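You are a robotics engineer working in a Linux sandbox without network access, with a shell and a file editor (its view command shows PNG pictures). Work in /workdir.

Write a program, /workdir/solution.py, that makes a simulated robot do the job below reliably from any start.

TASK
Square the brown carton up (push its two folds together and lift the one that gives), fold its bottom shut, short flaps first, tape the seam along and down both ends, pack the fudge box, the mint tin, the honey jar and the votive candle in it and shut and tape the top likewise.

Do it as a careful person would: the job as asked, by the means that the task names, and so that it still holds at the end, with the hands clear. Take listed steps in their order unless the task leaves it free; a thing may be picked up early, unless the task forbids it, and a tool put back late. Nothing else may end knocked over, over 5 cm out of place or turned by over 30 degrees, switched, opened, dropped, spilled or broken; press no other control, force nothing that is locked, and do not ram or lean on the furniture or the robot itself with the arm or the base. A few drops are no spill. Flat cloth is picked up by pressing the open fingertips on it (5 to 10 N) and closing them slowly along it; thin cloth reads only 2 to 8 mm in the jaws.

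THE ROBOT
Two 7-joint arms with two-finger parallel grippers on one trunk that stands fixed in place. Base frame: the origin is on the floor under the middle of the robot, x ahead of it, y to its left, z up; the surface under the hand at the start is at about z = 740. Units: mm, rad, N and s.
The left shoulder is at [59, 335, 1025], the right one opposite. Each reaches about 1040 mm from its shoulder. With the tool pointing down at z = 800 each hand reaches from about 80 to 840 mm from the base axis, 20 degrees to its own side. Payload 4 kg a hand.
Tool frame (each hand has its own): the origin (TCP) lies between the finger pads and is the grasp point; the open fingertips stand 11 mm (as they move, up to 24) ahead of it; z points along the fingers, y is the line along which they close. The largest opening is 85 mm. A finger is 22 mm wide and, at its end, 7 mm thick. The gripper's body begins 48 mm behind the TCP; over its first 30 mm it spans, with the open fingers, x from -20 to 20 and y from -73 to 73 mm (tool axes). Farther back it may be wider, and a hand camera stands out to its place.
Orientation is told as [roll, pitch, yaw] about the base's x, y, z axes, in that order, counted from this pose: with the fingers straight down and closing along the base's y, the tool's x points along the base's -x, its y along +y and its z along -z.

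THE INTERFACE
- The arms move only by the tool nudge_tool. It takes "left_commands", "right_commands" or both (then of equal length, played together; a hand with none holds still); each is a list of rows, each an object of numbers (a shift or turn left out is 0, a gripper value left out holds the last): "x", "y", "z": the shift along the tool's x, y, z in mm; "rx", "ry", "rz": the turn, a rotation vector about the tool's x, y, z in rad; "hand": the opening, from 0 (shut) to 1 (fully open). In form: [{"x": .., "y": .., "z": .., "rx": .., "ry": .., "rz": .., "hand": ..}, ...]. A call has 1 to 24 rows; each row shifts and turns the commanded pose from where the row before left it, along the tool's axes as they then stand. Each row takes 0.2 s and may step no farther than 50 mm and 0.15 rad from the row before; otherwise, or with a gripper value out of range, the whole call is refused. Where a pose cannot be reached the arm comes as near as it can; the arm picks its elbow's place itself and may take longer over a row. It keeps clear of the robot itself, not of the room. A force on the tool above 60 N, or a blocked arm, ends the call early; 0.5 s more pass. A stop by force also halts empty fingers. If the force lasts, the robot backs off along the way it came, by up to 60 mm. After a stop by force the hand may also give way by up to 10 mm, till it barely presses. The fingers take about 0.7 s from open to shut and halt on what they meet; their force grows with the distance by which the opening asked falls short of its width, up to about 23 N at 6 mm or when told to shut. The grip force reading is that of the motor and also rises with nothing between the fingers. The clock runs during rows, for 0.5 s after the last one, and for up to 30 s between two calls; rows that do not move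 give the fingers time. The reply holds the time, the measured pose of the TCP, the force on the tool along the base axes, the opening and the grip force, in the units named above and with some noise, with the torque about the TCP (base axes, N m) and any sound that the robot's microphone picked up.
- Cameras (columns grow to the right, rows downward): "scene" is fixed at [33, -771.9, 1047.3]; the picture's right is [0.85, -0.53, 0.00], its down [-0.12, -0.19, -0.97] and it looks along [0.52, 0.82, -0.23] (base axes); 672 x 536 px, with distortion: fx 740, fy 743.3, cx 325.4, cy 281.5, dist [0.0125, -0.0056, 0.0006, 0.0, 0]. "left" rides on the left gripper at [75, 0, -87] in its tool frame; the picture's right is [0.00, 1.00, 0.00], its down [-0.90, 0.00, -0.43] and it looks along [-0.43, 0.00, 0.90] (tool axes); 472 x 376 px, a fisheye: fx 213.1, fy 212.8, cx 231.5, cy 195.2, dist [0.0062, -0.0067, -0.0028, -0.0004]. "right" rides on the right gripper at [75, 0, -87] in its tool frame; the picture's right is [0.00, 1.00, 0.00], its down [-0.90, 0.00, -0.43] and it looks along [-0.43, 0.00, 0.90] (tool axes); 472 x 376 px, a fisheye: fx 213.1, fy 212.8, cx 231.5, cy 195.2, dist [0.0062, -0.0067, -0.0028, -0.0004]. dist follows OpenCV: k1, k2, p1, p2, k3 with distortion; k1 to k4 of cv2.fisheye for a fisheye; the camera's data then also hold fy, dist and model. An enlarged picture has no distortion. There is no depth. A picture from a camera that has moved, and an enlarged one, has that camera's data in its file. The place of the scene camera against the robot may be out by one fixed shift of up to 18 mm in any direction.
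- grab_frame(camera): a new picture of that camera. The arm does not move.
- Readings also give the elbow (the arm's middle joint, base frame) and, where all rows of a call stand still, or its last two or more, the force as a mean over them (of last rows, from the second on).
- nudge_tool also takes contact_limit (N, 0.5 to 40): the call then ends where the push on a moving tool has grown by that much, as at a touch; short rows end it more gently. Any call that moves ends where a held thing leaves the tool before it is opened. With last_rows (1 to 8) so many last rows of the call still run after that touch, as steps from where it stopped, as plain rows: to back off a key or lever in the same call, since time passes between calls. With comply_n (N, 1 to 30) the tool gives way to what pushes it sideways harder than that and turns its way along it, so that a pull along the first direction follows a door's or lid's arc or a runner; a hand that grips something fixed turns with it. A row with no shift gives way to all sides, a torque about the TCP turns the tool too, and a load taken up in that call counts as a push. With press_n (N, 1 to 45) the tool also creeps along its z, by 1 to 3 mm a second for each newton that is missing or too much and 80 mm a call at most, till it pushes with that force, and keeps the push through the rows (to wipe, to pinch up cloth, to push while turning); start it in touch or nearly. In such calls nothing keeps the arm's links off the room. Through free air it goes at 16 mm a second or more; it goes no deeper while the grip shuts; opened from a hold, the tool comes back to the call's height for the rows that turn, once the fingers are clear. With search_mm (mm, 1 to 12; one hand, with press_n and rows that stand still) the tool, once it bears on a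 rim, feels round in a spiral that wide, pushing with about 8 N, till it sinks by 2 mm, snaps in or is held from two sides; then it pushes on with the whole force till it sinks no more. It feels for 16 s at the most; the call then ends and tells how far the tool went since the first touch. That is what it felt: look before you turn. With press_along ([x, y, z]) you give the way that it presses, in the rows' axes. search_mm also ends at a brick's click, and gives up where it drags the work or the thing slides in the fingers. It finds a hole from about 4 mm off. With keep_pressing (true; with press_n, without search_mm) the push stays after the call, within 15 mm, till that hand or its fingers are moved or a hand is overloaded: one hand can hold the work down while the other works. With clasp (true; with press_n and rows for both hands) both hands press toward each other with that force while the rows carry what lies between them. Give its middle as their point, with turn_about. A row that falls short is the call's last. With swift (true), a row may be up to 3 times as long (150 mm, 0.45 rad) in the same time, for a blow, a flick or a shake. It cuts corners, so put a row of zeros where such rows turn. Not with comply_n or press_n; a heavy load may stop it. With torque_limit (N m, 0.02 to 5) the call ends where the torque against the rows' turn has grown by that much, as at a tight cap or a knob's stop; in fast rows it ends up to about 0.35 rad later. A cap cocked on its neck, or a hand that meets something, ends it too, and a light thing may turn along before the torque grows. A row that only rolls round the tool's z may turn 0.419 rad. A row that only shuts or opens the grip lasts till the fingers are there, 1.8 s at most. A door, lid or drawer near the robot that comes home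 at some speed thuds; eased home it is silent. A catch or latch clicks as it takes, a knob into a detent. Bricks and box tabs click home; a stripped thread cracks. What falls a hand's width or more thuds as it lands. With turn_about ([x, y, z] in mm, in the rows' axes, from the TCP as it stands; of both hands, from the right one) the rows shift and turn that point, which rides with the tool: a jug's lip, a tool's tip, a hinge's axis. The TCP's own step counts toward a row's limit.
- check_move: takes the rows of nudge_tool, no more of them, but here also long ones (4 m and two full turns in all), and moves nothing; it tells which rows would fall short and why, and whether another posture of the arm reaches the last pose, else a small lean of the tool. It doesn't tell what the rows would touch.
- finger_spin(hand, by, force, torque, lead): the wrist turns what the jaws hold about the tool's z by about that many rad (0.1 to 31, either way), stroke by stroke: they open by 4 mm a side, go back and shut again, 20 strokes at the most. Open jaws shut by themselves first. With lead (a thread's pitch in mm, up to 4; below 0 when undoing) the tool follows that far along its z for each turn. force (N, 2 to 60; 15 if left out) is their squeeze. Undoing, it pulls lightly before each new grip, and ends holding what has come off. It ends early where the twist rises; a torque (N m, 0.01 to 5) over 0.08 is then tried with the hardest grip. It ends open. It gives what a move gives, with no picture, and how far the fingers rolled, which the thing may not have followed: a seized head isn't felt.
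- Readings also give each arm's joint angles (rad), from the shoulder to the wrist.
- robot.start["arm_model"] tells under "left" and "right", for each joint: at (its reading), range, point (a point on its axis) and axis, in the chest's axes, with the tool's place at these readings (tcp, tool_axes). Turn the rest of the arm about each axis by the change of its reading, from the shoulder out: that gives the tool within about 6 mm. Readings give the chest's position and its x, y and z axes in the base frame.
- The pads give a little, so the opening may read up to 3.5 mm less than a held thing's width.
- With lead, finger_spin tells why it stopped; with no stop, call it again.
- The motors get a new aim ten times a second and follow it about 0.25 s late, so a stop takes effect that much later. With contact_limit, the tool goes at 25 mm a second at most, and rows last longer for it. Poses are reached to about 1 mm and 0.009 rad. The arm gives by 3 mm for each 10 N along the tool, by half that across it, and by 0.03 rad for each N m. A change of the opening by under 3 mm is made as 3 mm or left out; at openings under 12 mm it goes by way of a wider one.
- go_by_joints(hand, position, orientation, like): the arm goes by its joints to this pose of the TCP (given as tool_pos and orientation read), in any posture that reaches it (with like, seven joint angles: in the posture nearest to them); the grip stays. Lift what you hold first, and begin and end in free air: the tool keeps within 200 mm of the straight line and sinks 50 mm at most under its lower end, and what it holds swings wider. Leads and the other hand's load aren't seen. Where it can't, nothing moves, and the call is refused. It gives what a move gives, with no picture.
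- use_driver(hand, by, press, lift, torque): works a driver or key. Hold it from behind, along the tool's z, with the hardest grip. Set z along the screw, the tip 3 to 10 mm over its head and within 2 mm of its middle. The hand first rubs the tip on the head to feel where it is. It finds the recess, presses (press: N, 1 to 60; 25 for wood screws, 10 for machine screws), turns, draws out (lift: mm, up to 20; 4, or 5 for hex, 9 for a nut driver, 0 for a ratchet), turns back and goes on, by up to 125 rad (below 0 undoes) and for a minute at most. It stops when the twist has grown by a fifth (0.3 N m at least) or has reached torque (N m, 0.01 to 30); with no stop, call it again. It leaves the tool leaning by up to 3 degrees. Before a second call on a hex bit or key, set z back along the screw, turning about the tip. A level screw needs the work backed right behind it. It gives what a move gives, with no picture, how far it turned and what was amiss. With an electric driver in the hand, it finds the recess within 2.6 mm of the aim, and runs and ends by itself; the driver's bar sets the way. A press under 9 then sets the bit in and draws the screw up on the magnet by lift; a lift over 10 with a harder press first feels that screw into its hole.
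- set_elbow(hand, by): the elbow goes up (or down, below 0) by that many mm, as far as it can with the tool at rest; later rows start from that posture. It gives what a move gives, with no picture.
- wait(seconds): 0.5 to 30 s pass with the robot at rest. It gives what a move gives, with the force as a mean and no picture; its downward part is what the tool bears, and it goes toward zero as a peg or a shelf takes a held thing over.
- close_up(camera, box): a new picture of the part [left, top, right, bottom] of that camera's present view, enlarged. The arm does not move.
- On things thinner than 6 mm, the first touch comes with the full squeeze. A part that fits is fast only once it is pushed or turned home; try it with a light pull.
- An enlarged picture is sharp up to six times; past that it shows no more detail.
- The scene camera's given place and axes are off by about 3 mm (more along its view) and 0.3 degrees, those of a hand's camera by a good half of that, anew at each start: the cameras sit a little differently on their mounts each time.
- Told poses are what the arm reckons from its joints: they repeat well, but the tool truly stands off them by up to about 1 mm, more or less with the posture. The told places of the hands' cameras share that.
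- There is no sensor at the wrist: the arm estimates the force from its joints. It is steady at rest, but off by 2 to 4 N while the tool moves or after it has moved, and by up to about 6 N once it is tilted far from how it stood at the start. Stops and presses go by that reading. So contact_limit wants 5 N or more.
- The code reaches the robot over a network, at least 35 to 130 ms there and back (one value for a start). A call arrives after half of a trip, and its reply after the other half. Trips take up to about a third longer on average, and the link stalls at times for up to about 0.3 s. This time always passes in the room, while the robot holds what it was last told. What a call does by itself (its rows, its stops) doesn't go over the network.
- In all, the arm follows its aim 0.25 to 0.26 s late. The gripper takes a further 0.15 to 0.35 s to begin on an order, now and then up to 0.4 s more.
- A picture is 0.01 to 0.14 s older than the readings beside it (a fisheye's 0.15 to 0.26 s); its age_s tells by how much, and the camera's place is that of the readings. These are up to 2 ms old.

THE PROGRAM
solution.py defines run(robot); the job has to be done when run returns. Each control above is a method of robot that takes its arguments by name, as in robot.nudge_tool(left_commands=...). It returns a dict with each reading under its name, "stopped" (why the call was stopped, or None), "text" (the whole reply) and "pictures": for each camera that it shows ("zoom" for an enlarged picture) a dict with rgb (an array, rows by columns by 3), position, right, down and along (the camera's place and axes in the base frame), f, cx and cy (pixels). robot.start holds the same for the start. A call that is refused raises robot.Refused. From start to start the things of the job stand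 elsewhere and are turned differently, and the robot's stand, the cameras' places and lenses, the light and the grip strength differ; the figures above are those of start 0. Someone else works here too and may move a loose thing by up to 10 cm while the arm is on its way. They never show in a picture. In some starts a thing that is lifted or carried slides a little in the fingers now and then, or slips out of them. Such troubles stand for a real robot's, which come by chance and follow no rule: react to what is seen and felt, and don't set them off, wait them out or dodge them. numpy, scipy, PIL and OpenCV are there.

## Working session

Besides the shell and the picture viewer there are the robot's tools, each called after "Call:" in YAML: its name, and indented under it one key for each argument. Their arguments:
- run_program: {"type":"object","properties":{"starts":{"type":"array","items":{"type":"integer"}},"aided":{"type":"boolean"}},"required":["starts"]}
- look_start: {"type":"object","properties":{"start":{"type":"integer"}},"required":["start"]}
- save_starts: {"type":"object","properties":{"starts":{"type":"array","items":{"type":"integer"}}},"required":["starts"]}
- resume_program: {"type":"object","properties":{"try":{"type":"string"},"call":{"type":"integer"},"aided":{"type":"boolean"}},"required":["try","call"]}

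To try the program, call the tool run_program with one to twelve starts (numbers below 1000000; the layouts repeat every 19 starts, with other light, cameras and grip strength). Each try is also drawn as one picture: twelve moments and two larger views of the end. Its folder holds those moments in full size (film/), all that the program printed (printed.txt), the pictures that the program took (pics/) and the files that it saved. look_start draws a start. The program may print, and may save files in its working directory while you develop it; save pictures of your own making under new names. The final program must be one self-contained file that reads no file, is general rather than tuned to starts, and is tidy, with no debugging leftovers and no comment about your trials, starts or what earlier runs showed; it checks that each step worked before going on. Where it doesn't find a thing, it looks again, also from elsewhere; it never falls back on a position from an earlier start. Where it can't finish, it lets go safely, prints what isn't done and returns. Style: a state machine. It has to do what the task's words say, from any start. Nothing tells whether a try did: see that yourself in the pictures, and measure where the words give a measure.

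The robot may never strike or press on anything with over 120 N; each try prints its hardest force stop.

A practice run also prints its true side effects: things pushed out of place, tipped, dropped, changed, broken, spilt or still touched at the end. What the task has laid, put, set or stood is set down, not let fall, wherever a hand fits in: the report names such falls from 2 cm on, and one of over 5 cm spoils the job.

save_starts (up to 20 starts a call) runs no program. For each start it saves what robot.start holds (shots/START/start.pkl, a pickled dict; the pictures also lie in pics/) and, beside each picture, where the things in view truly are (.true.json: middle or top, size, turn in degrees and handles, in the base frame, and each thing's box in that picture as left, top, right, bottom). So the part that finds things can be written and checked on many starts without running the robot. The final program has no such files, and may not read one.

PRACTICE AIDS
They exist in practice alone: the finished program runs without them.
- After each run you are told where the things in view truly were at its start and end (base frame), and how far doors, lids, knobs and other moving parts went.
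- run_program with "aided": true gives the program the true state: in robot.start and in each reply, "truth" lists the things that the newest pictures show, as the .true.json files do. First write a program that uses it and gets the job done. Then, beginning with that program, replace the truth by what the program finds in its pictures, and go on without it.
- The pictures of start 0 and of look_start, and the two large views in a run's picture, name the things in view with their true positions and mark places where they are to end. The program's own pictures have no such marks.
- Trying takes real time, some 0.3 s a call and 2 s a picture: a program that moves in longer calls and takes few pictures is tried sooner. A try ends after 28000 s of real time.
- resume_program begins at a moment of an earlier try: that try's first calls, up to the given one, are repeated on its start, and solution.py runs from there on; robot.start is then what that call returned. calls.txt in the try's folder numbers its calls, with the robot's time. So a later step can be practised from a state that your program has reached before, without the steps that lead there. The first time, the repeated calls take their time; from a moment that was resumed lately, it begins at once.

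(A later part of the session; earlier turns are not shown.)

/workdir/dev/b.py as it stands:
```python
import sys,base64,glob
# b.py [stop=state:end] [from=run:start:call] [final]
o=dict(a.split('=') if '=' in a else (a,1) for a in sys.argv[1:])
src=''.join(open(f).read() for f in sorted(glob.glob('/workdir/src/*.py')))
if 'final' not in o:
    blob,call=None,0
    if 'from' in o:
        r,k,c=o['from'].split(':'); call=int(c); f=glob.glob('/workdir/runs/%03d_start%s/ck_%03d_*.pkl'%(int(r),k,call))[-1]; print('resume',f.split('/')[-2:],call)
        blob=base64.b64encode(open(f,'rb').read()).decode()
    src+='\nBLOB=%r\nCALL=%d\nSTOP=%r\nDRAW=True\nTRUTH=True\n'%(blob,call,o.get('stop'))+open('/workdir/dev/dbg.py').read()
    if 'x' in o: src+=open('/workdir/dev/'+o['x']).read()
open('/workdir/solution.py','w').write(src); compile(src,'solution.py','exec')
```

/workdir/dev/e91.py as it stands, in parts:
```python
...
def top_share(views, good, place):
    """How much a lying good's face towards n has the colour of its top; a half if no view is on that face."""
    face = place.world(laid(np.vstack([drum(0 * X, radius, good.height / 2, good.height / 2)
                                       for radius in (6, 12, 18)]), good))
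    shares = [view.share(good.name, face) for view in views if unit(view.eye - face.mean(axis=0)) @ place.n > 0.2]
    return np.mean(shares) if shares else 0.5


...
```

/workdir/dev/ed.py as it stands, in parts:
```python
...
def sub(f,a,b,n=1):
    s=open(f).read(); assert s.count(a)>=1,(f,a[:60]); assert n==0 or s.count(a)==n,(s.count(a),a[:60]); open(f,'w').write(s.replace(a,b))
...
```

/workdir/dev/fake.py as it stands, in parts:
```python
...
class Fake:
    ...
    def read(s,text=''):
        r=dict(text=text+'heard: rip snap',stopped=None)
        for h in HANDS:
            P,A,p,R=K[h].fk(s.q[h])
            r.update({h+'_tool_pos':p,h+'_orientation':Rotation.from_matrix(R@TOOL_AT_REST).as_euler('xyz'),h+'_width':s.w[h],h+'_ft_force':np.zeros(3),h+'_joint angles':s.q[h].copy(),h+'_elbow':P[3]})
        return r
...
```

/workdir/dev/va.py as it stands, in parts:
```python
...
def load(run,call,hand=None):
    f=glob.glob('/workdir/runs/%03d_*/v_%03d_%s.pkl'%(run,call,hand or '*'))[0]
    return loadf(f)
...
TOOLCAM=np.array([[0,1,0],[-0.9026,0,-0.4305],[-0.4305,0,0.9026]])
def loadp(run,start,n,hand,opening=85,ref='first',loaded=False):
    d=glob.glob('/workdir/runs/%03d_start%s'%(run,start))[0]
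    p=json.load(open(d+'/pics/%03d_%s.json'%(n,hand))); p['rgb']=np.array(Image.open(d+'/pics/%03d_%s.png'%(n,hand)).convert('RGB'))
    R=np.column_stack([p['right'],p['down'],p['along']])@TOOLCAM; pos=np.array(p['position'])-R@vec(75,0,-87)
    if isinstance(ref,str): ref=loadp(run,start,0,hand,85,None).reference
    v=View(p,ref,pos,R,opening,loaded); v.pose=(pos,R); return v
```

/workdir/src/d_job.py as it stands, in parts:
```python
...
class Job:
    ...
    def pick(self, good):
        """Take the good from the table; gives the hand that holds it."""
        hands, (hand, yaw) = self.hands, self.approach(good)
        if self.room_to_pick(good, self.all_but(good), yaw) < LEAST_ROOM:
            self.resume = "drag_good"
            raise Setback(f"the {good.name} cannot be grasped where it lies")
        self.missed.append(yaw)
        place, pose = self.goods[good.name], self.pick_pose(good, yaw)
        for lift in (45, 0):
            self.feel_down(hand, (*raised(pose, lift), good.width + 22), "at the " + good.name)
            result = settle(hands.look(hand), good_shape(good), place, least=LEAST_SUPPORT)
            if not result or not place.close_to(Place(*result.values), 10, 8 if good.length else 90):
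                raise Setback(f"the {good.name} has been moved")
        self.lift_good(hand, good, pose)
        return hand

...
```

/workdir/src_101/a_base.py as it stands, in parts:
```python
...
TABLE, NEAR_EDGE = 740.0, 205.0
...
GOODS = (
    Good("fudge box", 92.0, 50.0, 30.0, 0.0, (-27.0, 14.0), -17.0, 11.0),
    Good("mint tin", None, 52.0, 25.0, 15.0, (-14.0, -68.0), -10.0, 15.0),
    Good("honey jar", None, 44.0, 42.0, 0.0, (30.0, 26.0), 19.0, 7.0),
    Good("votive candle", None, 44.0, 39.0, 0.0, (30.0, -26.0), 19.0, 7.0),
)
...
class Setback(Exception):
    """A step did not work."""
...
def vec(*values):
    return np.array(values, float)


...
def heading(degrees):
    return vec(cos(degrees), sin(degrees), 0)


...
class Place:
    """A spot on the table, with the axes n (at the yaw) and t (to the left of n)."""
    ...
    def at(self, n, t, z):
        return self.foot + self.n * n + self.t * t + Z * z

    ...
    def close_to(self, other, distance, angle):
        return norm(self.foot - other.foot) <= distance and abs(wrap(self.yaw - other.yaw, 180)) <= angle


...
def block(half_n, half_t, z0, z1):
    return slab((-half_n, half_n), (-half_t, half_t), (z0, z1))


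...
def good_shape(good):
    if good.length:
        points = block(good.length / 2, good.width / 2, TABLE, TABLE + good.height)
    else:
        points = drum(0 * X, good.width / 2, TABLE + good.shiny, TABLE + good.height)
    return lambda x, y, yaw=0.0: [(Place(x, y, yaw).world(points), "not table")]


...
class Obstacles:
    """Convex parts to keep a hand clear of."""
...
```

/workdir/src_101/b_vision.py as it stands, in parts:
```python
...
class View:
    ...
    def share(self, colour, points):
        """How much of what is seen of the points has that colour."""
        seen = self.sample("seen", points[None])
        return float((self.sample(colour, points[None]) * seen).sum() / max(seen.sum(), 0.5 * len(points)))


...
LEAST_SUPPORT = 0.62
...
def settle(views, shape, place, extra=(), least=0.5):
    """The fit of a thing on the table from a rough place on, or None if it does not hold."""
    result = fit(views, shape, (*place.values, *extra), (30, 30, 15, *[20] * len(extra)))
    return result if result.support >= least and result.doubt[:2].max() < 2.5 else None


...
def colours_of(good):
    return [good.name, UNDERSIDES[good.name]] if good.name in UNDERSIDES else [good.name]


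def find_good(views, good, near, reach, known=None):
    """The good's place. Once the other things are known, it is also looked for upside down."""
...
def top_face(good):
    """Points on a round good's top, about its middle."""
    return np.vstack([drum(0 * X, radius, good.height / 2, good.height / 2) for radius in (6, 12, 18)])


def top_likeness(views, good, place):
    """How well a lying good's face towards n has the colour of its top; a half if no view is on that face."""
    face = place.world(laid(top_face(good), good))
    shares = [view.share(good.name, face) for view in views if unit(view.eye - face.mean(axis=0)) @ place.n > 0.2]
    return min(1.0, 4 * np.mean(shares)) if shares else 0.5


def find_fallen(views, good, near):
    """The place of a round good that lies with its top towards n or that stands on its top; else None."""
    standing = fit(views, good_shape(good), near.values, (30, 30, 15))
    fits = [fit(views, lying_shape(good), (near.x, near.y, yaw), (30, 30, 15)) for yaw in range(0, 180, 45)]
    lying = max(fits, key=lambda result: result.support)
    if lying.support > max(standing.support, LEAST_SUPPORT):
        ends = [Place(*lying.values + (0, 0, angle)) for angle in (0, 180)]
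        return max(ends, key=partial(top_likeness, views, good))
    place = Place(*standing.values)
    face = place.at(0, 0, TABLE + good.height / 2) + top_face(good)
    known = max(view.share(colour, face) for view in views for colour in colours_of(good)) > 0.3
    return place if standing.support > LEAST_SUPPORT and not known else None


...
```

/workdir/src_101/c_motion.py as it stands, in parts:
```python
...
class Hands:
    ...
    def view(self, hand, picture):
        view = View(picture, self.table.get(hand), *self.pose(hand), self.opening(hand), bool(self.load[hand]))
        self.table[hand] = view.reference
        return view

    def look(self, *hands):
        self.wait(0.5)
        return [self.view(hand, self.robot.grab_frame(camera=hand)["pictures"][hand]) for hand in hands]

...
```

```bash
cd /workdir/dev; cat ed.py; cat > e102.py <<'E'
exec(open('ed.py').read())
sub(B,'''def top_likeness(views, good, place):''','''def top_share(views, good, place, colour):
    """How much of the upper face of a round good that stands at that place has that colour."""
    return max(view.share(colour, place.at(0, 0, TABLE + good.height / 2) + top_face(good)) for view in views)


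def stands_at(views, good, place):
    """Whether the good is seen at that place. A shiny one that is upside down shows only its upper face."""
    upturned = good.shiny and top_share(views, good, place, good.name) < 0.3
    for shiny in (good.shiny, good.height) if upturned else (good.shiny,):
        result = settle(views, good_shape(good._replace(shiny=shiny)), place, least=LEAST_SUPPORT)
        if result and place.close_to(Place(*result.values), 10, 8 if good.length else 90):
            return True
    return False


def top_likeness(views, good, place):''')
sub(B,'''    face = place.at(0, 0, TABLE + good.height / 2) + top_face(good)
    known = max(view.share(colour, face) for view in views for colour in colours_of(good)) > 0.3
''','''    known = max(top_share(views, good, place, colour) for colour in colours_of(good)) > 0.3
''')
sub(D,'''            result = settle(hands.look(hand), good_shape(good), place, least=LEAST_SUPPORT)
            if not result or not place.close_to(Place(*result.values), 10, 8 if good.length else 90):
                raise Setback(f"the {good.name} has been moved")
''','''            if (lift or len(self.missed) == 1) and not stands_at(hands.look(hand), good, place):
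                raise Setback(f"the {good.name} has been moved")
''')
sub(D,'''        """Take the good from the table; gives the hand that holds it."""
''','''        """Take the good from the table; gives the hand that holds it.

        It is looked at from just above and, at a first attempt, between the fingers; the grip is the last check.
        """
''')
E
python3 e102.py; diff -r ../src ../src_101
cat > t216c.py <<'E'
exec(open('va.py').read())
good=GOODS[1]
def old(v,place):
    r=settle([v],good_shape(good),place,least=LEAST_SUPPORT); return bool(r and place.close_to(Place(*r.values),10,90))
K=Obstacles([(vec(0,900,0)[None]+block(5,5,0,5),None)])
for tri in ((390,393,396),(406,409,412),(448,452,455),(464,467,470)):
    pl=find_good([loadp(101,216,tri[0],'right',85)],good,Place(457,-14),170,K)
    print(tri,[(old(v,pl),stands_at([v],good,pl),round(top_share([v],good,pl,good.name),2)) for v in (loadp(101,216,n,'right',74) for n in tri[1:])])
# upright tins, with the expected place shifted
from collections import Counter
acc=Counter()
for k in range(217,228):
    d=glob.glob('/workdir/runs/101_start%d'%k)[0]; L=[]
    for f in sorted(glob.glob(d+'/pics/*_[lr]*.json')):
        n,h=f.split('/')[-1][:-5].split('_'); p=json.load(open(f))
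        R=np.column_stack([p['right'],p['down'],p['along']])@TOOLCAM; pos=np.array(p['position'])-R@vec(75,0,-87); L.append((int(n),h,pos))
    for a,b,c in zip(L,L[1:],L[2:]):
        if abs(a[2][2]-865.2)<1.3 and abs(b[2][2]-810.6)<1.3 and abs(c[2][2]-765.4)<1.3:
            pl=find_good([loadp(101,k,a[0],a[1],85)],good,Place(*c[2][:2]),40,None)
            if not pl: continue
            for n,h,_ in (b,c):
                v=loadp(101,k,n,h,74)
                for r in (0,16,24,35,60):
                    for yaw in (range(0,360,45) if r else (0,)):
                        q=Place(*(pl.foot+heading(yaw)*r)[:2]); acc[r,'n']+=1; acc[r,'old']+=old(v,q); acc[r,'new']+=stands_at([v],good,q)
print(sorted(acc.items()))
E
python3 t216c.py
```

```text
import re
A,B,C,D=('/workdir/src/%s.py'%n for n in('a_base','b_vision','c_motion','d_job'))
def sub(f,a,b,n=1):
    s=open(f).read(); assert s.count(a)>=1,(f,a[:60]); assert n==0 or s.count(a)==n,(s.count(a),a[:60]); open(f,'w').write(s.replace(a,b))
def between(f,a,b,new):
    s=open(f).read(); i=s.index(a); j=s.index(b,i); open(f,'w').write(s[:i]+new+s[j:])
diff -r ../src/b_vision.py ../src_101/b_vision.py
262,276d261
< def top_share(views, good, place, colour):
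<     """How much of the upper face of a round good that stands at that place has that colour."""
<     return max(view.share(colour, place.at(0, 0, TABLE + good.height / 2) + top_face(good)) for view in views)
< 
< 
< def stands_at(views, good, place):
<     """Whether the good is seen at that place. A shiny one that is upside down shows only its upper face."""
<     upturned = good.shiny and top_share(views, good, place, good.name) < 0.3
<     for shiny in (good.shiny, good.height) if upturned else (good.shiny,):
<         result = settle(views, good_shape(good._replace(shiny=shiny)), place, least=LEAST_SUPPORT)
<         if result and place.close_to(Place(*result.values), 10, 8 if good.length else 90):
<             return True
<     return False
< 
< 
293c278,279
<     known = max(top_share(views, good, place, colour) for colour in colours_of(good)) > 0.3
---
>     face = place.at(0, 0, TABLE + good.height / 2) + top_face(good)
>     known = max(view.share(colour, face) for view in views for colour in colours_of(good)) > 0.3
diff -r ../src/d_job.py ../src_101/d_job.py
848,851c848
<         """Take the good from the table; gives the hand that holds it.
< 
<         It is looked at from just above and, at a first attempt, between the fingers; the grip is the last check.
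<         """
---
>         """Take the good from the table; gives the hand that holds it."""
860c857,858
<             if (lift or len(self.missed) == 1) and not stands_at(hands.look(hand), good, place):
---
>             result = settle(hands.look(hand), good_shape(good), place, least=LEAST_SUPPORT)
>             if not result or not place.close_to(Place(*result.values), 10, 8 if good.length else 90):
(390, 393, 396) [(True, True, 0.0), (False, True, 0.0)]
(406, 409, 412) [(True, True, 0.0), (False, True, 0.0)]
(448, 452, 455) [(True, True, 0.0), (False, True, 0.0)]
(464, 467, 470) [(True, True, 0.0), (False, True, 0.0)]
[((0, 'n'), 10), ((0, 'new'), 10), ((0, 'old'), 10), ((16, 'n'), 80), ((16, 'new'), 0), ((16, 'old'), 0), ((24, 'n'), 80), ((24, 'new'), 2), ((24, 'old'), 2), ((35, 'n'), 80), ((35, 'new'), 1), ((35, 'old'), 0), ((60, 'n'), 80), ((60, 'new'), 0), ((60, 'old'), 0)]
```

```bash
cd /workdir/dev; python3 b.py final; cp ../solution.py final_102.py; rm -rf ../src_102; cp -r ../src ../src_102; awk 'length>120' ../solution.py | wc -l; wc -l ../solution.py; python3 -m pyflakes ../solution.py 2>&1 | head
```

```text
0
2086 ../solution.py
python3.13: No module named pyflakes
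```

Call:
run_program:
  starts: [216,228,229,230,231,232,233,234,235,236,237,238]

```text
start 216: the program ran to its end; ended at 701 s after 369 calls; force stops 0; side effects: none; picture: runs/102_start216/film.png
truly, at the start (base frame, mm): brown carton middle [502.0, -146.0, 742.0], turned -113.0 degrees; fudge box middle [540.0, 170.0, 755.0], turned 110.0 degrees; brown carton inside top [461.0, -129.0, 818.0], turned -113.0 degrees; mint tin middle [455.0, 71.0, 752.0], turned -73.0 degrees; honey jar middle [565.0, 45.0, 761.0], turned 3.0 degrees; votive candle middle [656.0, 103.0, 759.0], turned 38.0 degrees; brown carton back wall middle [444.0, -284.0, 751.0], turned to 178.0 degrees (shut 90.0, open 0.0); brown carton back top flap middle [525.0, -319.0, 751.0], turned to 0.0 degrees (shut 90.0, open 0.0); brown carton left wall middle [516.0, -114.0, 748.0], turned to 2.0 degrees (shut 90.0, open 0.0); brown carton front top flap middle [584.0, -181.0, 742.0], turned to 0.0 degrees (shut 90.0, open 0.0); brown carton back bottom flap middle [362.0, -249.0, 751.0], turned to 0.0 degrees (shut 90.0, open 0.0); brown carton left top flap middle [594.0, -147.0, 748.0], turned to 0.0 degrees (shut 90.0, open 0.0); brown carton front bottom flap middle [421.0, -111.0, 742.0], turned to 0.0 degrees (shut 90.0, open 0.0); brown carton left bottom flap middle [438.0, -81.0, 748.0], turned to 0.0 degrees (shut 90.0, open 0.0); leaflet middle [854.0, -205.0, 873.0], turned -88.0 degrees
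truly, at the end (base frame, mm): brown carton middle [534.0, -194.0, 792.0], turned -90.0 degrees; brown carton right top flap middle [456.0, -271.0, 839.0], turned to 90.6 degrees (shut 90.0, open 0.0); brown carton left top flap middle [458.0, -124.0, 837.0], turned to 92.6 degrees (shut 90.0, open 0.0); brown carton right wall middle [457.0, -309.0, 792.0], turned to 87.5 degrees (shut 90.0, open 0.0); brown carton left wall middle [456.0, -86.0, 792.0], turned to 87.5 degrees (shut 90.0, open 0.0); green tape gun middle [570.0, -682.0, 769.0], turned 28.0 degrees; brown carton back top flap middle [418.0, -201.0, 843.0], turned to 90.2 degrees (shut 90.0, open 0.0); brown carton front top flap middle [496.0, -194.0, 843.0], turned to 90.4 degrees (shut 90.0, open 0.0); brown carton back wall middle [380.0, -201.0, 792.0], turned to 92.5 degrees (shut 90.0, open 0.0)
truly, parts that move: brown carton back wall turns from 90 (shut) to 0 (open) degrees: 178 at the start, 45 to 178 on the way, 92.5 at the end; brown carton back top flap turns from 90 (shut) to 0 (open) degrees: 0 at the start, 0 to 90.4 on the way, 90.2 at the end; brown carton left wall turns from 90 (shut) to 0 (open) degrees: 2 at the start, 2 to 135 on the way, 87.5 at the end; brown carton front top flap turns from 90 (shut) to 0 (open) degrees: 0 at the start, -1 to 90.4 on the way, 90.4 at the end; brown carton back bottom flap turns from 90 (shut) to 0 (open) degrees: 0 at the start, 0 to 90.4 on the way, 90 at the end; brown carton left top flap turns from 90 (shut) to 0 (open) degrees: 0 at the start, 0 to 153.9 on the way, 92.6 at the end; brown carton front bottom flap turns from 90 (shut) to 0 (open) degrees: 0 at the start, 0 to 90.3 on the way, 90 at the end; brown carton left bottom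 flap turns from 90 (shut) to 0 (open) degrees: 0 at the start, 0 to 151 on the way, 89.7 at the end
The carton is packed and taped.

start 228: the program ran to its end; ended at 683 s after 361 calls; force stops 0; side effects: none; picture: runs/102_start228/film.png
truly, at the start (base frame, mm): brown carton middle [431.0, -118.0, 742.0], turned -86.0 degrees; fudge box middle [534.0, 71.0, 755.0], turned -25.0 degrees; brown carton inside top [386.0, -121.0, 818.0], turned -86.0 degrees; mint tin middle [408.0, 101.0, 752.0], turned 139.0 degrees; honey jar middle [459.0, 184.0, 761.0], turned -97.0 degrees; votive candle middle [539.0, 175.0, 759.0], turned -90.0 degrees; brown carton back wall middle [442.0, -268.0, 751.0], turned to 178.0 degrees (shut 90.0, open 0.0); brown carton back top flap middle [530.0, -261.0, 751.0], turned to 0.0 degrees (shut 90.0, open 0.0); brown carton right wall middle [444.0, -303.0, 744.0], turned to 2.0 degrees (shut 90.0, open 0.0); brown carton right top flap middle [529.0, -296.0, 744.0], turned to -0.0 degrees (shut 90.0, open 0.0); brown carton back bottom flap middle [353.0, -274.0, 751.0], turned to 0.0 degrees (shut 90.0, open 0.0); brown carton right bottom flap middle [360.0, -309.0, 744.0], turned to -0.0 degrees (shut 90.0, open 0.0); brown carton front top flap middle [519.0, -112.0, 742.0], turned to 0.0 degrees (shut 90.0, open 0.0); brown carton left wall middle [428.0, -83.0, 748.0], turned to 2.0 degrees (shut 90.0, open 0.0); brown carton left top flap middle [513.0, -77.0, 748.0], turned to 0.0 degrees (shut 90.0, open 0.0); brown carton front bottom flap middle [342.0, -125.0, 742.0], turned to 0.0 degrees (shut 90.0, open 0.0)
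truly, at the end (base frame, mm): brown carton middle [521.0, -194.0, 792.0], turned -89.0 degrees; green tape gun middle [527.0, -509.0, 769.0], turned 36.0 degrees; brown carton left top flap middle [444.0, -125.0, 839.0], turned to 90.0 degrees (shut 90.0, open 0.0); brown carton right top flap middle [444.0, -273.0, 839.0], turned to 90.7 degrees (shut 90.0, open 0.0); brown carton left wall middle [441.0, -87.0, 792.0], turned to 87.5 degrees (shut 90.0, open 0.0); brown carton right wall middle [447.0, -311.0, 792.0], turned to 87.5 degrees (shut 90.0, open 0.0); brown carton back top flap middle [406.0, -203.0, 843.0], turned to 90.2 degrees (shut 90.0, open 0.0); brown carton front top flap middle [483.0, -195.0, 843.0], turned to 90.3 degrees (shut 90.0, open 0.0)
truly, parts that move: brown carton back wall turns from 90 (shut) to 0 (open) degrees: 178 at the start, 45 to 178 on the way, 92.5 at the end; brown carton back top flap turns from 90 (shut) to 0 (open) degrees: 0 at the start, 0 to 90.4 on the way, 90.2 at the end; brown carton right wall turns from 90 (shut) to 0 (open) degrees: 2 at the start, 2 to 135 on the way, 87.5 at the end; brown carton right top flap turns from 90 (shut) to 0 (open) degrees: -0 at the start, -0 to 150.6 on the way, 90.7 at the end; brown carton back bottom flap turns from 90 (shut) to 0 (open) degrees: 0 at the start, 0 to 90.4 on the way, 90 at the end; brown carton right bottom flap turns from 90 (shut) to 0 (open) degrees: -0 at the start, -0 to 152.5 on the way, 89.7 at the end; brown carton front top flap turns from 90 (shut) to 0 (open) degrees: 0 at the start, 0 to 90.3 on the way, 90.3 at the end; brown carton left wall turns from 90 (shut) to 0 (open) degrees: 2 at the start, 2 to 135 on the way, 87.5 at the end
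The carton is packed and taped.

start 229: the program ran to its end; ended at 734 s after 377 calls; force stops 0; side effects: none; picture: runs/102_start229/film.png
truly, at the start (base frame, mm): brown carton middle [387.0, -66.0, 742.0], turned -114.0 degrees; fudge box middle [497.0, 124.0, 755.0], turned 94.0 degrees; brown carton inside top [347.0, -48.0, 818.0], turned -114.0 degrees; mint tin middle [487.0, 236.0, 752.0], turned 107.0 degrees; honey jar middle [610.0, 76.0, 761.0], turned 104.0 degrees; votive candle middle [394.0, 161.0, 759.0], turned -100.0 degrees; brown carton back top flap middle [408.0, -239.0, 751.0], turned to 0.0 degrees (shut 90.0, open 0.0); brown carton front top flap middle [469.0, -102.0, 742.0], turned to 0.0 degrees (shut 90.0, open 0.0); brown carton left top flap middle [479.0, -69.0, 748.0], turned to 0.0 degrees (shut 90.0, open 0.0); brown carton back wall middle [326.0, -203.0, 751.0], turned to 178.0 degrees (shut 90.0, open 0.0); brown carton left wall middle [402.0, -34.0, 748.0], turned to 2.0 degrees (shut 90.0, open 0.0); marker pen middle [820.0, 350.0, 749.0], turned -58.0 degrees; brown carton left bottom flap middle [324.0, 0.0, 748.0], turned to 0.0 degrees (shut 90.0, open 0.0); brown carton back bottom flap middle [245.0, -167.0, 751.0], turned to 0.0 degrees (shut 90.0, open 0.0); brown carton front bottom flap middle [306.0, -30.0, 742.0], turned to 0.0 degrees (shut 90.0, open 0.0); brown carton right bottom flap middle [235.0, -201.0, 744.0], turned to -0.0 degrees (shut 90.0, open 0.0)
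truly, at the end (base frame, mm): brown carton middle [513.0, -192.0, 792.0], turned -89.0 degrees; green tape gun middle [428.0, -523.0, 769.0], turned 8.0 degrees; brown carton right top flap middle [436.0, -270.0, 839.0], turned to 90.6 degrees (shut 90.0, open 0.0); brown carton right wall middle [438.0, -309.0, 792.0], turned to 87.4 degrees (shut 90.0, open 0.0); brown carton left top flap middle [437.0, -123.0, 839.0], turned to 90.9 degrees (shut 90.0, open 0.0); brown carton left wall middle [435.0, -85.0, 792.0], turned to 87.4 degrees (shut 90.0, open 0.0); brown carton back top flap middle [398.0, -201.0, 843.0], turned to 90.2 degrees (shut 90.0, open 0.0); brown carton front top flap middle [475.0, -193.0, 843.0], turned to 90.3 degrees (shut 90.0, open 0.0); brown carton back wall middle [360.0, -201.0, 792.0], turned to 92.6 degrees (shut 90.0, open 0.0)
truly, parts that move: brown carton back top flap turns from 90 (shut) to 0 (open) degrees: 0 at the start, 0 to 90.4 on the way, 90.2 at the end; brown carton front top flap turns from 90 (shut) to 0 (open) degrees: 0 at the start, 0 to 90.3 on the way, 90.3 at the end; brown carton left top flap turns from 90 (shut) to 0 (open) degrees: 0 at the start, 0 to 151.1 on the way, 90.9 at the end; brown carton back wall turns from 90 (shut) to 0 (open) degrees: 178 at the start, 45 to 178 on the way, 92.6 at the end; brown carton left wall turns from 90 (shut) to 0 (open) degrees: 2 at the start, 2 to 135 on the way, 87.4 at the end; brown carton left bottom flap turns from 90 (shut) to 0 (open) degrees: 0 at the start, 0 to 150.2 on the way, 89.7 at the end; brown carton back bottom flap turns from 90 (shut) to 0 (open) degrees: 0 at the start, 0 to 90.4 on the way, 90 at the end; brown carton front bottom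 flap turns from 90 (shut) to 0 (open) degrees: 0 at the start, 0 to 90.4 on the way, 90 at the end
The carton is packed and taped.

start 230: the program ran to its end; ended at 713 s after 364 calls; force stops 0; side effects: none; picture: runs/102_start230/film.png
truly, at the start (base frame, mm): brown carton middle [543.0, -250.0, 742.0], turned -78.0 degrees; fudge box middle [636.0, 8.0, 755.0], turned -19.0 degrees; brown carton inside top [499.0, -259.0, 818.0], turned -78.0 degrees; mint tin middle [429.0, 150.0, 752.0], turned -139.0 degrees; honey jar middle [517.0, -81.0, 761.0], turned -180.0 degrees; votive candle middle [418.0, -17.0, 759.0], turned 120.0 degrees; brown carton back bottom flap middle [487.0, -415.0, 751.0], turned to 0.0 degrees (shut 90.0, open 0.0); brown carton right bottom flap middle [498.0, -449.0, 744.0], turned to -0.0 degrees (shut 90.0, open 0.0); brown carton back wall middle [574.0, -397.0, 751.0], turned to 178.0 degrees (shut 90.0, open 0.0); brown carton right wall middle [581.0, -431.0, 744.0], turned to 2.0 degrees (shut 90.0, open 0.0); brown carton back top flap middle [661.0, -378.0, 751.0], turned to 0.0 degrees (shut 90.0, open 0.0); brown carton right top flap middle [664.0, -414.0, 744.0], turned to -0.0 degrees (shut 90.0, open 0.0); green tape gun middle [466.0, -649.0, 769.0], turned -3.0 degrees; brown carton front bottom flap middle [456.0, -269.0, 742.0], turned to 0.0 degrees (shut 90.0, open 0.0); brown carton left bottom flap middle [453.0, -233.0, 748.0], turned to 0.0 degrees (shut 90.0, open 0.0); brown carton left wall middle [536.0, -216.0, 748.0], turned to 2.0 degrees (shut 90.0, open 0.0)
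truly, at the end (base frame, mm): brown carton middle [516.0, -272.0, 792.0], turned -87.0 degrees; green tape gun middle [472.0, -646.0, 769.0], turned -2.0 degrees; brown carton right top flap middle [442.0, -353.0, 839.0], turned to 90.5 degrees (shut 90.0, open 0.0); brown carton right wall middle [445.0, -391.0, 792.0], turned to 87.5 degrees (shut 90.0, open 0.0); brown carton left top flap middle [437.0, -205.0, 838.0], turned to 91.8 degrees (shut 90.0, open 0.0); brown carton left wall middle [433.0, -167.0, 792.0], turned to 87.5 degrees (shut 90.0, open 0.0); brown carton back top flap middle [401.0, -284.0, 843.0], turned to 90.1 degrees (shut 90.0, open 0.0); brown carton front top flap middle [478.0, -274.0, 843.0], turned to 90.3 degrees (shut 90.0, open 0.0); brown carton back wall middle [363.0, -286.0, 792.0], turned to 92.5 degrees (shut 90.0, open 0.0)
truly, parts that move: brown carton back bottom flap turns from 90 (shut) to 0 (open) degrees: 0 at the start, 0 to 90.3 on the way, 90 at the end; brown carton right bottom flap turns from 90 (shut) to 0 (open) degrees: -0 at the start, -0 to 151.1 on the way, 89.7 at the end; brown carton back wall turns from 90 (shut) to 0 (open) degrees: 178 at the start, 45 to 178 on the way, 92.5 at the end; brown carton right wall turns from 90 (shut) to 0 (open) degrees: 2 at the start, 2 to 135 on the way, 87.5 at the end; brown carton back top flap turns from 90 (shut) to 0 (open) degrees: 0 at the start, 0 to 90.3 on the way, 90.1 at the end; brown carton right top flap turns from 90 (shut) to 0 (open) degrees: -0 at the start, -0 to 150.4 on the way, 90.5 at the end; brown carton front bottom flap turns from 90 (shut) to 0 (open) degrees: 0 at the start, 0 to 90.4 on the way, 90 at the end; brown carton left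 bottom flap turns from 90 (shut) to 0 (open) degrees: 0 at the start, 0 to 154 on the way, 89.7 at the end
The carton is packed and taped.

start 231: the program ran to its end; ended at 753 s after 396 calls; force stops 0; side effects: none; picture: runs/102_start231/film.png
truly, at the start (base frame, mm): brown carton middle [392.0, -100.0, 742.0], turned -86.0 degrees; fudge box middle [490.0, 198.0, 755.0], turned 110.0 degrees; brown carton inside top [348.0, -103.0, 818.0], turned -86.0 degrees; mint tin middle [384.0, 156.0, 752.0], turned -149.0 degrees; honey jar middle [376.0, 245.0, 761.0], turned 41.0 degrees; votive candle middle [620.0, 64.0, 759.0], turned -145.0 degrees; brown carton back top flap middle [492.0, -242.0, 751.0], turned to 0.0 degrees (shut 90.0, open 0.0); brown carton right top flap middle [491.0, -278.0, 744.0], turned to -0.0 degrees (shut 90.0, open 0.0); brown carton back wall middle [403.0, -249.0, 751.0], turned to 178.0 degrees (shut 90.0, open 0.0); brown carton right wall middle [406.0, -284.0, 744.0], turned to 2.0 degrees (shut 90.0, open 0.0); brown carton back bottom flap middle [315.0, -256.0, 751.0], turned to 0.0 degrees (shut 90.0, open 0.0); brown carton front top flap middle [481.0, -93.0, 742.0], turned to 0.0 degrees (shut 90.0, open 0.0); brown carton right bottom flap middle [321.0, -290.0, 744.0], turned to -0.0 degrees (shut 90.0, open 0.0); brown carton left top flap middle [474.0, -58.0, 748.0], turned to 0.0 degrees (shut 90.0, open 0.0); brown carton left wall middle [389.0, -64.0, 748.0], turned to 2.0 degrees (shut 90.0, open 0.0); brown carton front bottom flap middle [303.0, -106.0, 742.0], turned to 0.0 degrees (shut 90.0, open 0.0)
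truly, at the end (base frame, mm): brown carton middle [518.0, -191.0, 792.0], turned -89.0 degrees; green tape gun middle [559.0, -510.0, 769.0], turned 2.0 degrees; brown carton right top flap middle [441.0, -269.0, 839.0], turned to 90.5 degrees (shut 90.0, open 0.0); brown carton left top flap middle [442.0, -122.0, 838.0], turned to 92.1 degrees (shut 90.0, open 0.0); brown carton right wall middle [443.0, -307.0, 792.0], turned to 87.4 degrees (shut 90.0, open 0.0); brown carton left wall middle [439.0, -83.0, 792.0], turned to 87.4 degrees (shut 90.0, open 0.0); brown carton back top flap middle [403.0, -199.0, 843.0], turned to 90.1 degrees (shut 90.0, open 0.0); brown carton front top flap middle [480.0, -191.0, 843.0], turned to 90.4 degrees (shut 90.0, open 0.0); brown carton back wall middle [365.0, -200.0, 792.0], turned to 92.6 degrees (shut 90.0, open 0.0)
truly, parts that move: brown carton back top flap turns from 90 (shut) to 0 (open) degrees: 0 at the start, 0 to 90.3 on the way, 90.1 at the end; brown carton right top flap turns from 90 (shut) to 0 (open) degrees: -0 at the start, -0 to 149.9 on the way, 90.5 at the end; brown carton back wall turns from 90 (shut) to 0 (open) degrees: 178 at the start, 45 to 178 on the way, 92.6 at the end; brown carton right wall turns from 90 (shut) to 0 (open) degrees: 2 at the start, 2 to 135 on the way, 87.4 at the end; brown carton back bottom flap turns from 90 (shut) to 0 (open) degrees: 0 at the start, 0 to 90.4 on the way, 90 at the end; brown carton front top flap turns from 90 (shut) to 0 (open) degrees: 0 at the start, 0 to 90.4 on the way, 90.4 at the end; brown carton right bottom flap turns from 90 (shut) to 0 (open) degrees: -0 at the start, -0 to 153 on the way, 89.7 at the end; brown carton left top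 flap turns from 90 (shut) to 0 (open) degrees: 0 at the start, 0 to 153 on the way, 92.1 at the end
pack (top): the votive candle has been moved
The carton is packed and taped.

start 232: the program ran to its end; ended at 873 s after 442 calls; force stops 0; side effects: none; picture: runs/102_start232/film.png
truly, at the start (base frame, mm): brown carton middle [374.0, -35.0, 742.0], turned -92.0 degrees; fudge box middle [603.0, 212.0, 755.0], turned 156.0 degrees; brown carton inside top [330.0, -34.0, 818.0], turned -92.0 degrees; mint tin middle [361.0, 169.0, 752.0], turned -12.0 degrees; honey jar middle [269.0, 194.0, 761.0], turned -107.0 degrees; votive candle middle [381.0, 281.0, 759.0], turned 18.0 degrees; brown carton left wall middle [375.0, 0.0, 748.0], turned to 2.0 degrees (shut 90.0, open 0.0); brown carton left bottom flap middle [291.0, 3.0, 748.0], turned to 0.0 degrees (shut 90.0, open 0.0); brown carton left top flap middle [460.0, -3.0, 748.0], turned to 0.0 degrees (shut 90.0, open 0.0); brown carton front bottom flap middle [286.0, -32.0, 742.0], turned to 0.0 degrees (shut 90.0, open 0.0); brown carton front top flap middle [463.0, -38.0, 742.0], turned to 0.0 degrees (shut 90.0, open 0.0); brown carton back wall middle [369.0, -185.0, 751.0], turned to 178.0 degrees (shut 90.0, open 0.0); brown carton back bottom flap middle [281.0, -182.0, 751.0], turned to 0.0 degrees (shut 90.0, open 0.0); brown carton back top flap middle [458.0, -188.0, 751.0], turned to 0.0 degrees (shut 90.0, open 0.0); leaflet middle [671.0, -88.0, 873.0], turned -92.0 degrees; marker pen middle [820.0, 400.0, 749.0], turned -58.0 degrees
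truly, at the end (base frame, mm): brown carton middle [470.0, -154.0, 792.0], turned -89.0 degrees; green tape gun middle [423.0, -401.0, 769.0], turned -1.0 degrees; brown carton right top flap middle [393.0, -232.0, 839.0], turned to 90.6 degrees (shut 90.0, open 0.0); brown carton right wall middle [395.0, -270.0, 792.0], turned to 87.4 degrees (shut 90.0, open 0.0); brown carton left top flap middle [394.0, -85.0, 837.0], turned to 92.6 degrees (shut 90.0, open 0.0); brown carton left wall middle [392.0, -47.0, 792.0], turned to 87.4 degrees (shut 90.0, open 0.0); brown carton back top flap middle [355.0, -162.0, 843.0], turned to 90.2 degrees (shut 90.0, open 0.0); brown carton front top flap middle [432.0, -155.0, 843.0], turned to 90.4 degrees (shut 90.0, open 0.0)
truly, parts that move: brown carton left wall turns from 90 (shut) to 0 (open) degrees: 2 at the start, 2 to 135 on the way, 87.4 at the end; brown carton left bottom flap turns from 90 (shut) to 0 (open) degrees: 0 at the start, 0 to 150.9 on the way, 89.7 at the end; brown carton left top flap turns from 90 (shut) to 0 (open) degrees: 0 at the start, 0 to 153.9 on the way, 92.6 at the end; brown carton front bottom flap turns from 90 (shut) to 0 (open) degrees: 0 at the start, 0 to 90.3 on the way, 90 at the end; brown carton front top flap turns from 90 (shut) to 0 (open) degrees: 0 at the start, 0 to 90.4 on the way, 90.4 at the end; brown carton back wall turns from 90 (shut) to 0 (open) degrees: 178 at the start, 45 to 178 on the way, 92.6 at the end; brown carton back bottom flap turns from 90 (shut) to 0 (open) degrees: 0 at the start, 0 to 90.4 on the way, 90 at the end; brown carton back top flap turns from 90 (shut) to 0 (open) degrees: 0 at the start, 0 to 90.4 on the way, 90.2 at the end
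tape (bottom): the tape gun slipped out of the right hand
The carton is packed and taped.

start 233: the program ran to its end; ended at 734 s after 379 calls; force stops 0; side effects: none; picture: runs/102_start233/film.png
truly, at the start (base frame, mm): brown carton middle [417.0, -267.0, 742.0], turned -86.0 degrees; fudge box middle [464.0, -42.0, 755.0], turned 66.0 degrees; brown carton inside top [372.0, -270.0, 818.0], turned -86.0 degrees; mint tin middle [452.0, 122.0, 752.0], turned -136.0 degrees; honey jar middle [294.0, -90.0, 761.0], turned 102.0 degrees; votive candle middle [295.0, 16.0, 759.0], turned 15.0 degrees; brown carton back top flap middle [516.0, -410.0, 751.0], turned to 0.0 degrees (shut 90.0, open 0.0); brown carton back wall middle [427.0, -417.0, 751.0], turned to 178.0 degrees (shut 90.0, open 0.0); brown carton back bottom flap middle [339.0, -423.0, 751.0], turned to 0.0 degrees (shut 90.0, open 0.0); brown carton right bottom flap middle [345.0, -458.0, 744.0], turned to -0.0 degrees (shut 90.0, open 0.0); brown carton front top flap middle [505.0, -261.0, 742.0], turned to 0.0 degrees (shut 90.0, open 0.0); brown carton left top flap middle [499.0, -226.0, 748.0], turned to 0.0 degrees (shut 90.0, open 0.0); brown carton left wall middle [414.0, -232.0, 748.0], turned to 2.0 degrees (shut 90.0, open 0.0); green tape gun middle [454.0, -636.0, 769.0], turned 5.0 degrees; brown carton front bottom flap middle [328.0, -273.0, 742.0], turned to 0.0 degrees (shut 90.0, open 0.0); brown carton left bottom flap middle [329.0, -238.0, 748.0], turned to 0.0 degrees (shut 90.0, open 0.0)
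truly, at the end (base frame, mm): brown carton middle [532.0, -245.0, 792.0], turned -90.0 degrees; green tape gun middle [457.0, -635.0, 769.0], turned 5.0 degrees; brown carton right top flap middle [454.0, -322.0, 839.0], turned to 90.6 degrees (shut 90.0, open 0.0); brown carton left top flap middle [457.0, -175.0, 838.0], turned to 91.3 degrees (shut 90.0, open 0.0); brown carton right wall middle [456.0, -360.0, 792.0], turned to 87.4 degrees (shut 90.0, open 0.0); brown carton left wall middle [455.0, -137.0, 792.0], turned to 87.4 degrees (shut 90.0, open 0.0); brown carton back top flap middle [417.0, -252.0, 843.0], turned to 90.2 degrees (shut 90.0, open 0.0); brown carton front top flap middle [494.0, -245.0, 843.0], turned to 90.3 degrees (shut 90.0, open 0.0)
truly, parts that move: brown carton back top flap turns from 90 (shut) to 0 (open) degrees: 0 at the start, 0 to 90.3 on the way, 90.2 at the end; brown carton back wall turns from 90 (shut) to 0 (open) degrees: 178 at the start, 45 to 178 on the way, 92.6 at the end; brown carton back bottom flap turns from 90 (shut) to 0 (open) degrees: 0 at the start, 0 to 90.4 on the way, 90 at the end; brown carton right bottom flap turns from 90 (shut) to 0 (open) degrees: -0 at the start, -0 to 152.8 on the way, 89.7 at the end; brown carton front top flap turns from 90 (shut) to 0 (open) degrees: 0 at the start, -0.3 to 90.3 on the way, 90.3 at the end; brown carton left top flap turns from 90 (shut) to 0 (open) degrees: 0 at the start, 0 to 151.7 on the way, 91.3 at the end; brown carton left wall turns from 90 (shut) to 0 (open) degrees: 2 at the start, 2 to 135 on the way, 87.4 at the end; brown carton front bottom flap turns from 90 (shut) to 0 (open) degrees: 0 at the start, 0 to 90.3 on the way, 90 at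 the end
The carton is packed and taped.

start 234: the program ran to its end; ended at 692 s after 355 calls; force stops 0; side effects: none; picture: runs/102_start234/film.png
truly, at the start (base frame, mm): brown carton middle [435.0, -125.0, 742.0], turned -90.0 degrees; fudge box middle [465.0, 105.0, 755.0], turned -111.0 degrees; brown carton inside top [390.0, -125.0, 818.0], turned -90.0 degrees; mint tin middle [608.0, -8.0, 752.0], turned -43.0 degrees; honey jar middle [637.0, 164.0, 761.0], turned -59.0 degrees; votive candle middle [367.0, 227.0, 759.0], turned -26.0 degrees; brown carton back top flap middle [524.0, -275.0, 751.0], turned to 0.0 degrees (shut 90.0, open 0.0); brown carton back wall middle [435.0, -275.0, 751.0], turned to 178.0 degrees (shut 90.0, open 0.0); brown carton front top flap middle [524.0, -125.0, 742.0], turned to 0.0 degrees (shut 90.0, open 0.0); brown carton left top flap middle [520.0, -90.0, 748.0], turned to 0.0 degrees (shut 90.0, open 0.0); brown carton left wall middle [435.0, -90.0, 748.0], turned to 2.0 degrees (shut 90.0, open 0.0); brown carton back bottom flap middle [346.0, -275.0, 751.0], turned to 0.0 degrees (shut 90.0, open 0.0); brown carton front bottom flap middle [346.0, -125.0, 742.0], turned to 0.0 degrees (shut 90.0, open 0.0); leaflet middle [779.0, -200.0, 873.0], turned -90.0 degrees; brown carton left bottom flap middle [350.0, -90.0, 748.0], turned to 0.0 degrees (shut 90.0, open 0.0); green tape gun middle [439.0, -541.0, 769.0], turned 10.0 degrees
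truly, at the end (base frame, mm): brown carton middle [526.0, -194.0, 792.0], turned -89.0 degrees; green tape gun middle [443.0, -543.0, 769.0], turned 10.0 degrees; brown carton right top flap middle [448.0, -272.0, 839.0], turned to 90.7 degrees (shut 90.0, open 0.0); brown carton right wall middle [450.0, -310.0, 792.0], turned to 87.4 degrees (shut 90.0, open 0.0); brown carton left top flap middle [450.0, -125.0, 837.0], turned to 93.3 degrees (shut 90.0, open 0.0); brown carton left wall middle [448.0, -87.0, 792.0], turned to 87.4 degrees (shut 90.0, open 0.0); brown carton back top flap middle [410.0, -202.0, 843.0], turned to 90.2 degrees (shut 90.0, open 0.0); brown carton front top flap middle [488.0, -195.0, 843.0], turned to 90.4 degrees (shut 90.0, open 0.0); brown carton back wall middle [372.0, -202.0, 792.0], turned to 92.6 degrees (shut 90.0, open 0.0)
truly, parts that move: brown carton back top flap turns from 90 (shut) to 0 (open) degrees: 0 at the start, 0 to 90.3 on the way, 90.2 at the end; brown carton back wall turns from 90 (shut) to 0 (open) degrees: 178 at the start, 45 to 178 on the way, 92.6 at the end; brown carton front top flap turns from 90 (shut) to 0 (open) degrees: 0 at the start, 0 to 90.4 on the way, 90.4 at the end; brown carton left top flap turns from 90 (shut) to 0 (open) degrees: 0 at the start, 0 to 154.9 on the way, 93.3 at the end; brown carton left wall turns from 90 (shut) to 0 (open) degrees: 2 at the start, 2 to 135 on the way, 87.4 at the end; brown carton back bottom flap turns from 90 (shut) to 0 (open) degrees: 0 at the start, 0 to 90.4 on the way, 90 at the end; brown carton front bottom flap turns from 90 (shut) to 0 (open) degrees: 0 at the start, 0 to 90.3 on the way, 90 at the end; brown carton left bottom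 flap turns from 90 (shut) to 0 (open) degrees: 0 at the start, 0 to 151.5 on the way, 89.7 at the end
The carton is packed and taped.

start 235: the program ran to its end; ended at 1227 s after 663 calls; force stops 0; side effects: none; picture: runs/102_start235/film.png
truly, at the start (base frame, mm): brown carton middle [502.0, -146.0, 742.0], turned -113.0 degrees; fudge box middle [540.0, 170.0, 755.0], turned 110.0 degrees; brown carton inside top [461.0, -129.0, 818.0], turned -113.0 degrees; mint tin middle [455.0, 71.0, 752.0], turned -73.0 degrees; honey jar middle [565.0, 45.0, 761.0], turned 3.0 degrees; votive candle middle [656.0, 103.0, 759.0], turned 38.0 degrees; brown carton back wall middle [444.0, -284.0, 751.0], turned to 178.0 degrees (shut 90.0, open 0.0); brown carton back top flap middle [525.0, -319.0, 751.0], turned to 0.0 degrees (shut 90.0, open 0.0); brown carton back bottom flap middle [362.0, -249.0, 751.0], turned to 0.0 degrees (shut 90.0, open 0.0); brown carton right bottom flap middle [352.0, -283.0, 744.0], turned to -0.0 degrees (shut 90.0, open 0.0); brown carton front top flap middle [584.0, -181.0, 742.0], turned to 0.0 degrees (shut 90.0, open 0.0); brown carton left wall middle [516.0, -114.0, 748.0], turned to 2.0 degrees (shut 90.0, open 0.0); brown carton front bottom flap middle [421.0, -111.0, 742.0], turned to 0.0 degrees (shut 90.0, open 0.0); brown carton left top flap middle [594.0, -147.0, 748.0], turned to 0.0 degrees (shut 90.0, open 0.0); brown carton left bottom flap middle [438.0, -81.0, 748.0], turned to 0.0 degrees (shut 90.0, open 0.0); leaflet middle [854.0, -205.0, 873.0], turned -88.0 degrees
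truly, at the end (base frame, mm): brown carton middle [514.0, -190.0, 792.0], turned -87.0 degrees; brown carton right top flap middle [440.0, -271.0, 839.0], turned to 90.9 degrees (shut 90.0, open 0.0); brown carton left top flap middle [436.0, -123.0, 837.0], turned to 93.7 degrees (shut 90.0, open 0.0); brown carton right wall middle [443.0, -309.0, 792.0], turned to 87.5 degrees (shut 90.0, open 0.0); brown carton left wall middle [432.0, -85.0, 792.0], turned to 87.5 degrees (shut 90.0, open 0.0); green tape gun middle [586.0, -675.0, 769.0], turned 28.0 degrees; brown carton back top flap middle [400.0, -202.0, 843.0], turned to 90.2 degrees (shut 90.0, open 0.0); brown carton front top flap middle [476.0, -192.0, 843.0], turned to 90.4 degrees (shut 90.0, open 0.0); brown carton back wall middle [361.0, -204.0, 792.0], turned to 92.5 degrees (shut 90.0, open 0.0)
truly, parts that move: brown carton back wall turns from 90 (shut) to 0 (open) degrees: 178 at the start, 45 to 178 on the way, 92.5 at the end; brown carton back top flap turns from 90 (shut) to 0 (open) degrees: 0 at the start, 0 to 90.4 on the way, 90.2 at the end; brown carton back bottom flap turns from 90 (shut) to 0 (open) degrees: 0 at the start, 0 to 90.4 on the way, 90 at the end; brown carton right bottom flap turns from 90 (shut) to 0 (open) degrees: -0 at the start, -0 to 150 on the way, 89.7 at the end; brown carton front top flap turns from 90 (shut) to 0 (open) degrees: 0 at the start, -0.8 to 90.4 on the way, 90.4 at the end; brown carton left wall turns from 90 (shut) to 0 (open) degrees: 2 at the start, 2 to 135 on the way, 87.5 at the end; brown carton front bottom flap turns from 90 (shut) to 0 (open) degrees: 0 at the start, 0 to 90.4 on the way, 90 at the end; brown carton left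 top flap turns from 90 (shut) to 0 (open) degrees: 0 at the start, 0 to 155.6 on the way, 93.7 at the end
tape (bottom): the tape was not heard to part
check_tape (bottom): the tape does not lie on the seam
tape (bottom): the carton has been pushed off its station
pack (top): the honey jar has been moved
pack (top): the honey jar slipped out of the right hand
tape (top): the tape gun slipped out of the right hand
spot_gun (top): the tape gun does not lie where it did
tape (top): the tape gun has been moved
The carton is packed and taped.

start 236: the program ran to its end; ended at 679 s after 363 calls; force stops 0; side effects: none; picture: runs/102_start236/film.png
truly, at the start (base frame, mm): brown carton middle [385.0, -75.0, 742.0], turned -90.0 degrees; fudge box middle [570.0, 153.0, 755.0], turned -160.0 degrees; brown carton inside top [340.0, -75.0, 818.0], turned -90.0 degrees; mint tin middle [381.0, 174.0, 752.0], turned -168.0 degrees; honey jar middle [494.0, 275.0, 761.0], turned 158.0 degrees; votive candle middle [243.0, 197.0, 759.0], turned -108.0 degrees; brown carton back top flap middle [474.0, -225.0, 751.0], turned to 0.0 degrees (shut 90.0, open 0.0); leaflet middle [729.0, -150.0, 873.0], turned -90.0 degrees; brown carton front top flap middle [474.0, -75.0, 742.0], turned to 0.0 degrees (shut 90.0, open 0.0); brown carton back wall middle [385.0, -225.0, 751.0], turned to 178.0 degrees (shut 90.0, open 0.0); brown carton left top flap middle [470.0, -40.0, 748.0], turned to 0.0 degrees (shut 90.0, open 0.0); brown carton left wall middle [385.0, -40.0, 748.0], turned to 2.0 degrees (shut 90.0, open 0.0); brown carton back bottom flap middle [296.0, -225.0, 751.0], turned to 0.0 degrees (shut 90.0, open 0.0); brown carton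 front bottom flap middle [296.0, -75.0, 742.0], turned to 0.0 degrees (shut 90.0, open 0.0); brown carton left bottom flap middle [300.0, -40.0, 748.0], turned to 0.0 degrees (shut 90.0, open 0.0); green tape gun middle [389.0, -491.0, 769.0], turned 10.0 degrees
truly, at the end (base frame, mm): brown carton middle [517.0, -194.0, 792.0], turned -89.0 degrees; green tape gun middle [392.0, -492.0, 769.0], turned 11.0 degrees; brown carton right top flap middle [440.0, -273.0, 839.0], turned to 90.4 degrees (shut 90.0, open 0.0); brown carton left top flap middle [440.0, -125.0, 839.0], turned to 90.8 degrees (shut 90.0, open 0.0); brown carton right wall middle [443.0, -311.0, 792.0], turned to 87.4 degrees (shut 90.0, open 0.0); brown carton left wall middle [437.0, -87.0, 792.0], turned to 87.4 degrees (shut 90.0, open 0.0); brown carton back top flap middle [402.0, -203.0, 843.0], turned to 90.2 degrees (shut 90.0, open 0.0); brown carton front top flap middle [479.0, -195.0, 843.0], turned to 90.3 degrees (shut 90.0, open 0.0); brown carton back wall middle [363.0, -204.0, 792.0], turned to 92.6 degrees (shut 90.0, open 0.0)
truly, parts that move: brown carton back top flap turns from 90 (shut) to 0 (open) degrees: 0 at the start, 0 to 90.4 on the way, 90.2 at the end; brown carton front top flap turns from 90 (shut) to 0 (open) degrees: 0 at the start, 0 to 90.4 on the way, 90.3 at the end; brown carton back wall turns from 90 (shut) to 0 (open) degrees: 178 at the start, 45 to 178 on the way, 92.6 at the end; brown carton left top flap turns from 90 (shut) to 0 (open) degrees: 0 at the start, 0 to 150.9 on the way, 90.8 at the end; brown carton left wall turns from 90 (shut) to 0 (open) degrees: 2 at the start, 2 to 135 on the way, 87.4 at the end; brown carton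 back bottom flap turns from 90 (shut) to 0 (open) degrees: 0 at the start, 0 to 90.3 on the way, 90 at the end; brown carton front bottom flap turns from 90 (shut) to 0 (open) degrees: 0 at the start, 0 to 90.3 on the way, 90 at the end; brown carton left bottom flap turns from 90 (shut) to 0 (open) degrees: 0 at the start, 0 to 151.3 on the way, 89.7 at the end
The carton is packed and taped.

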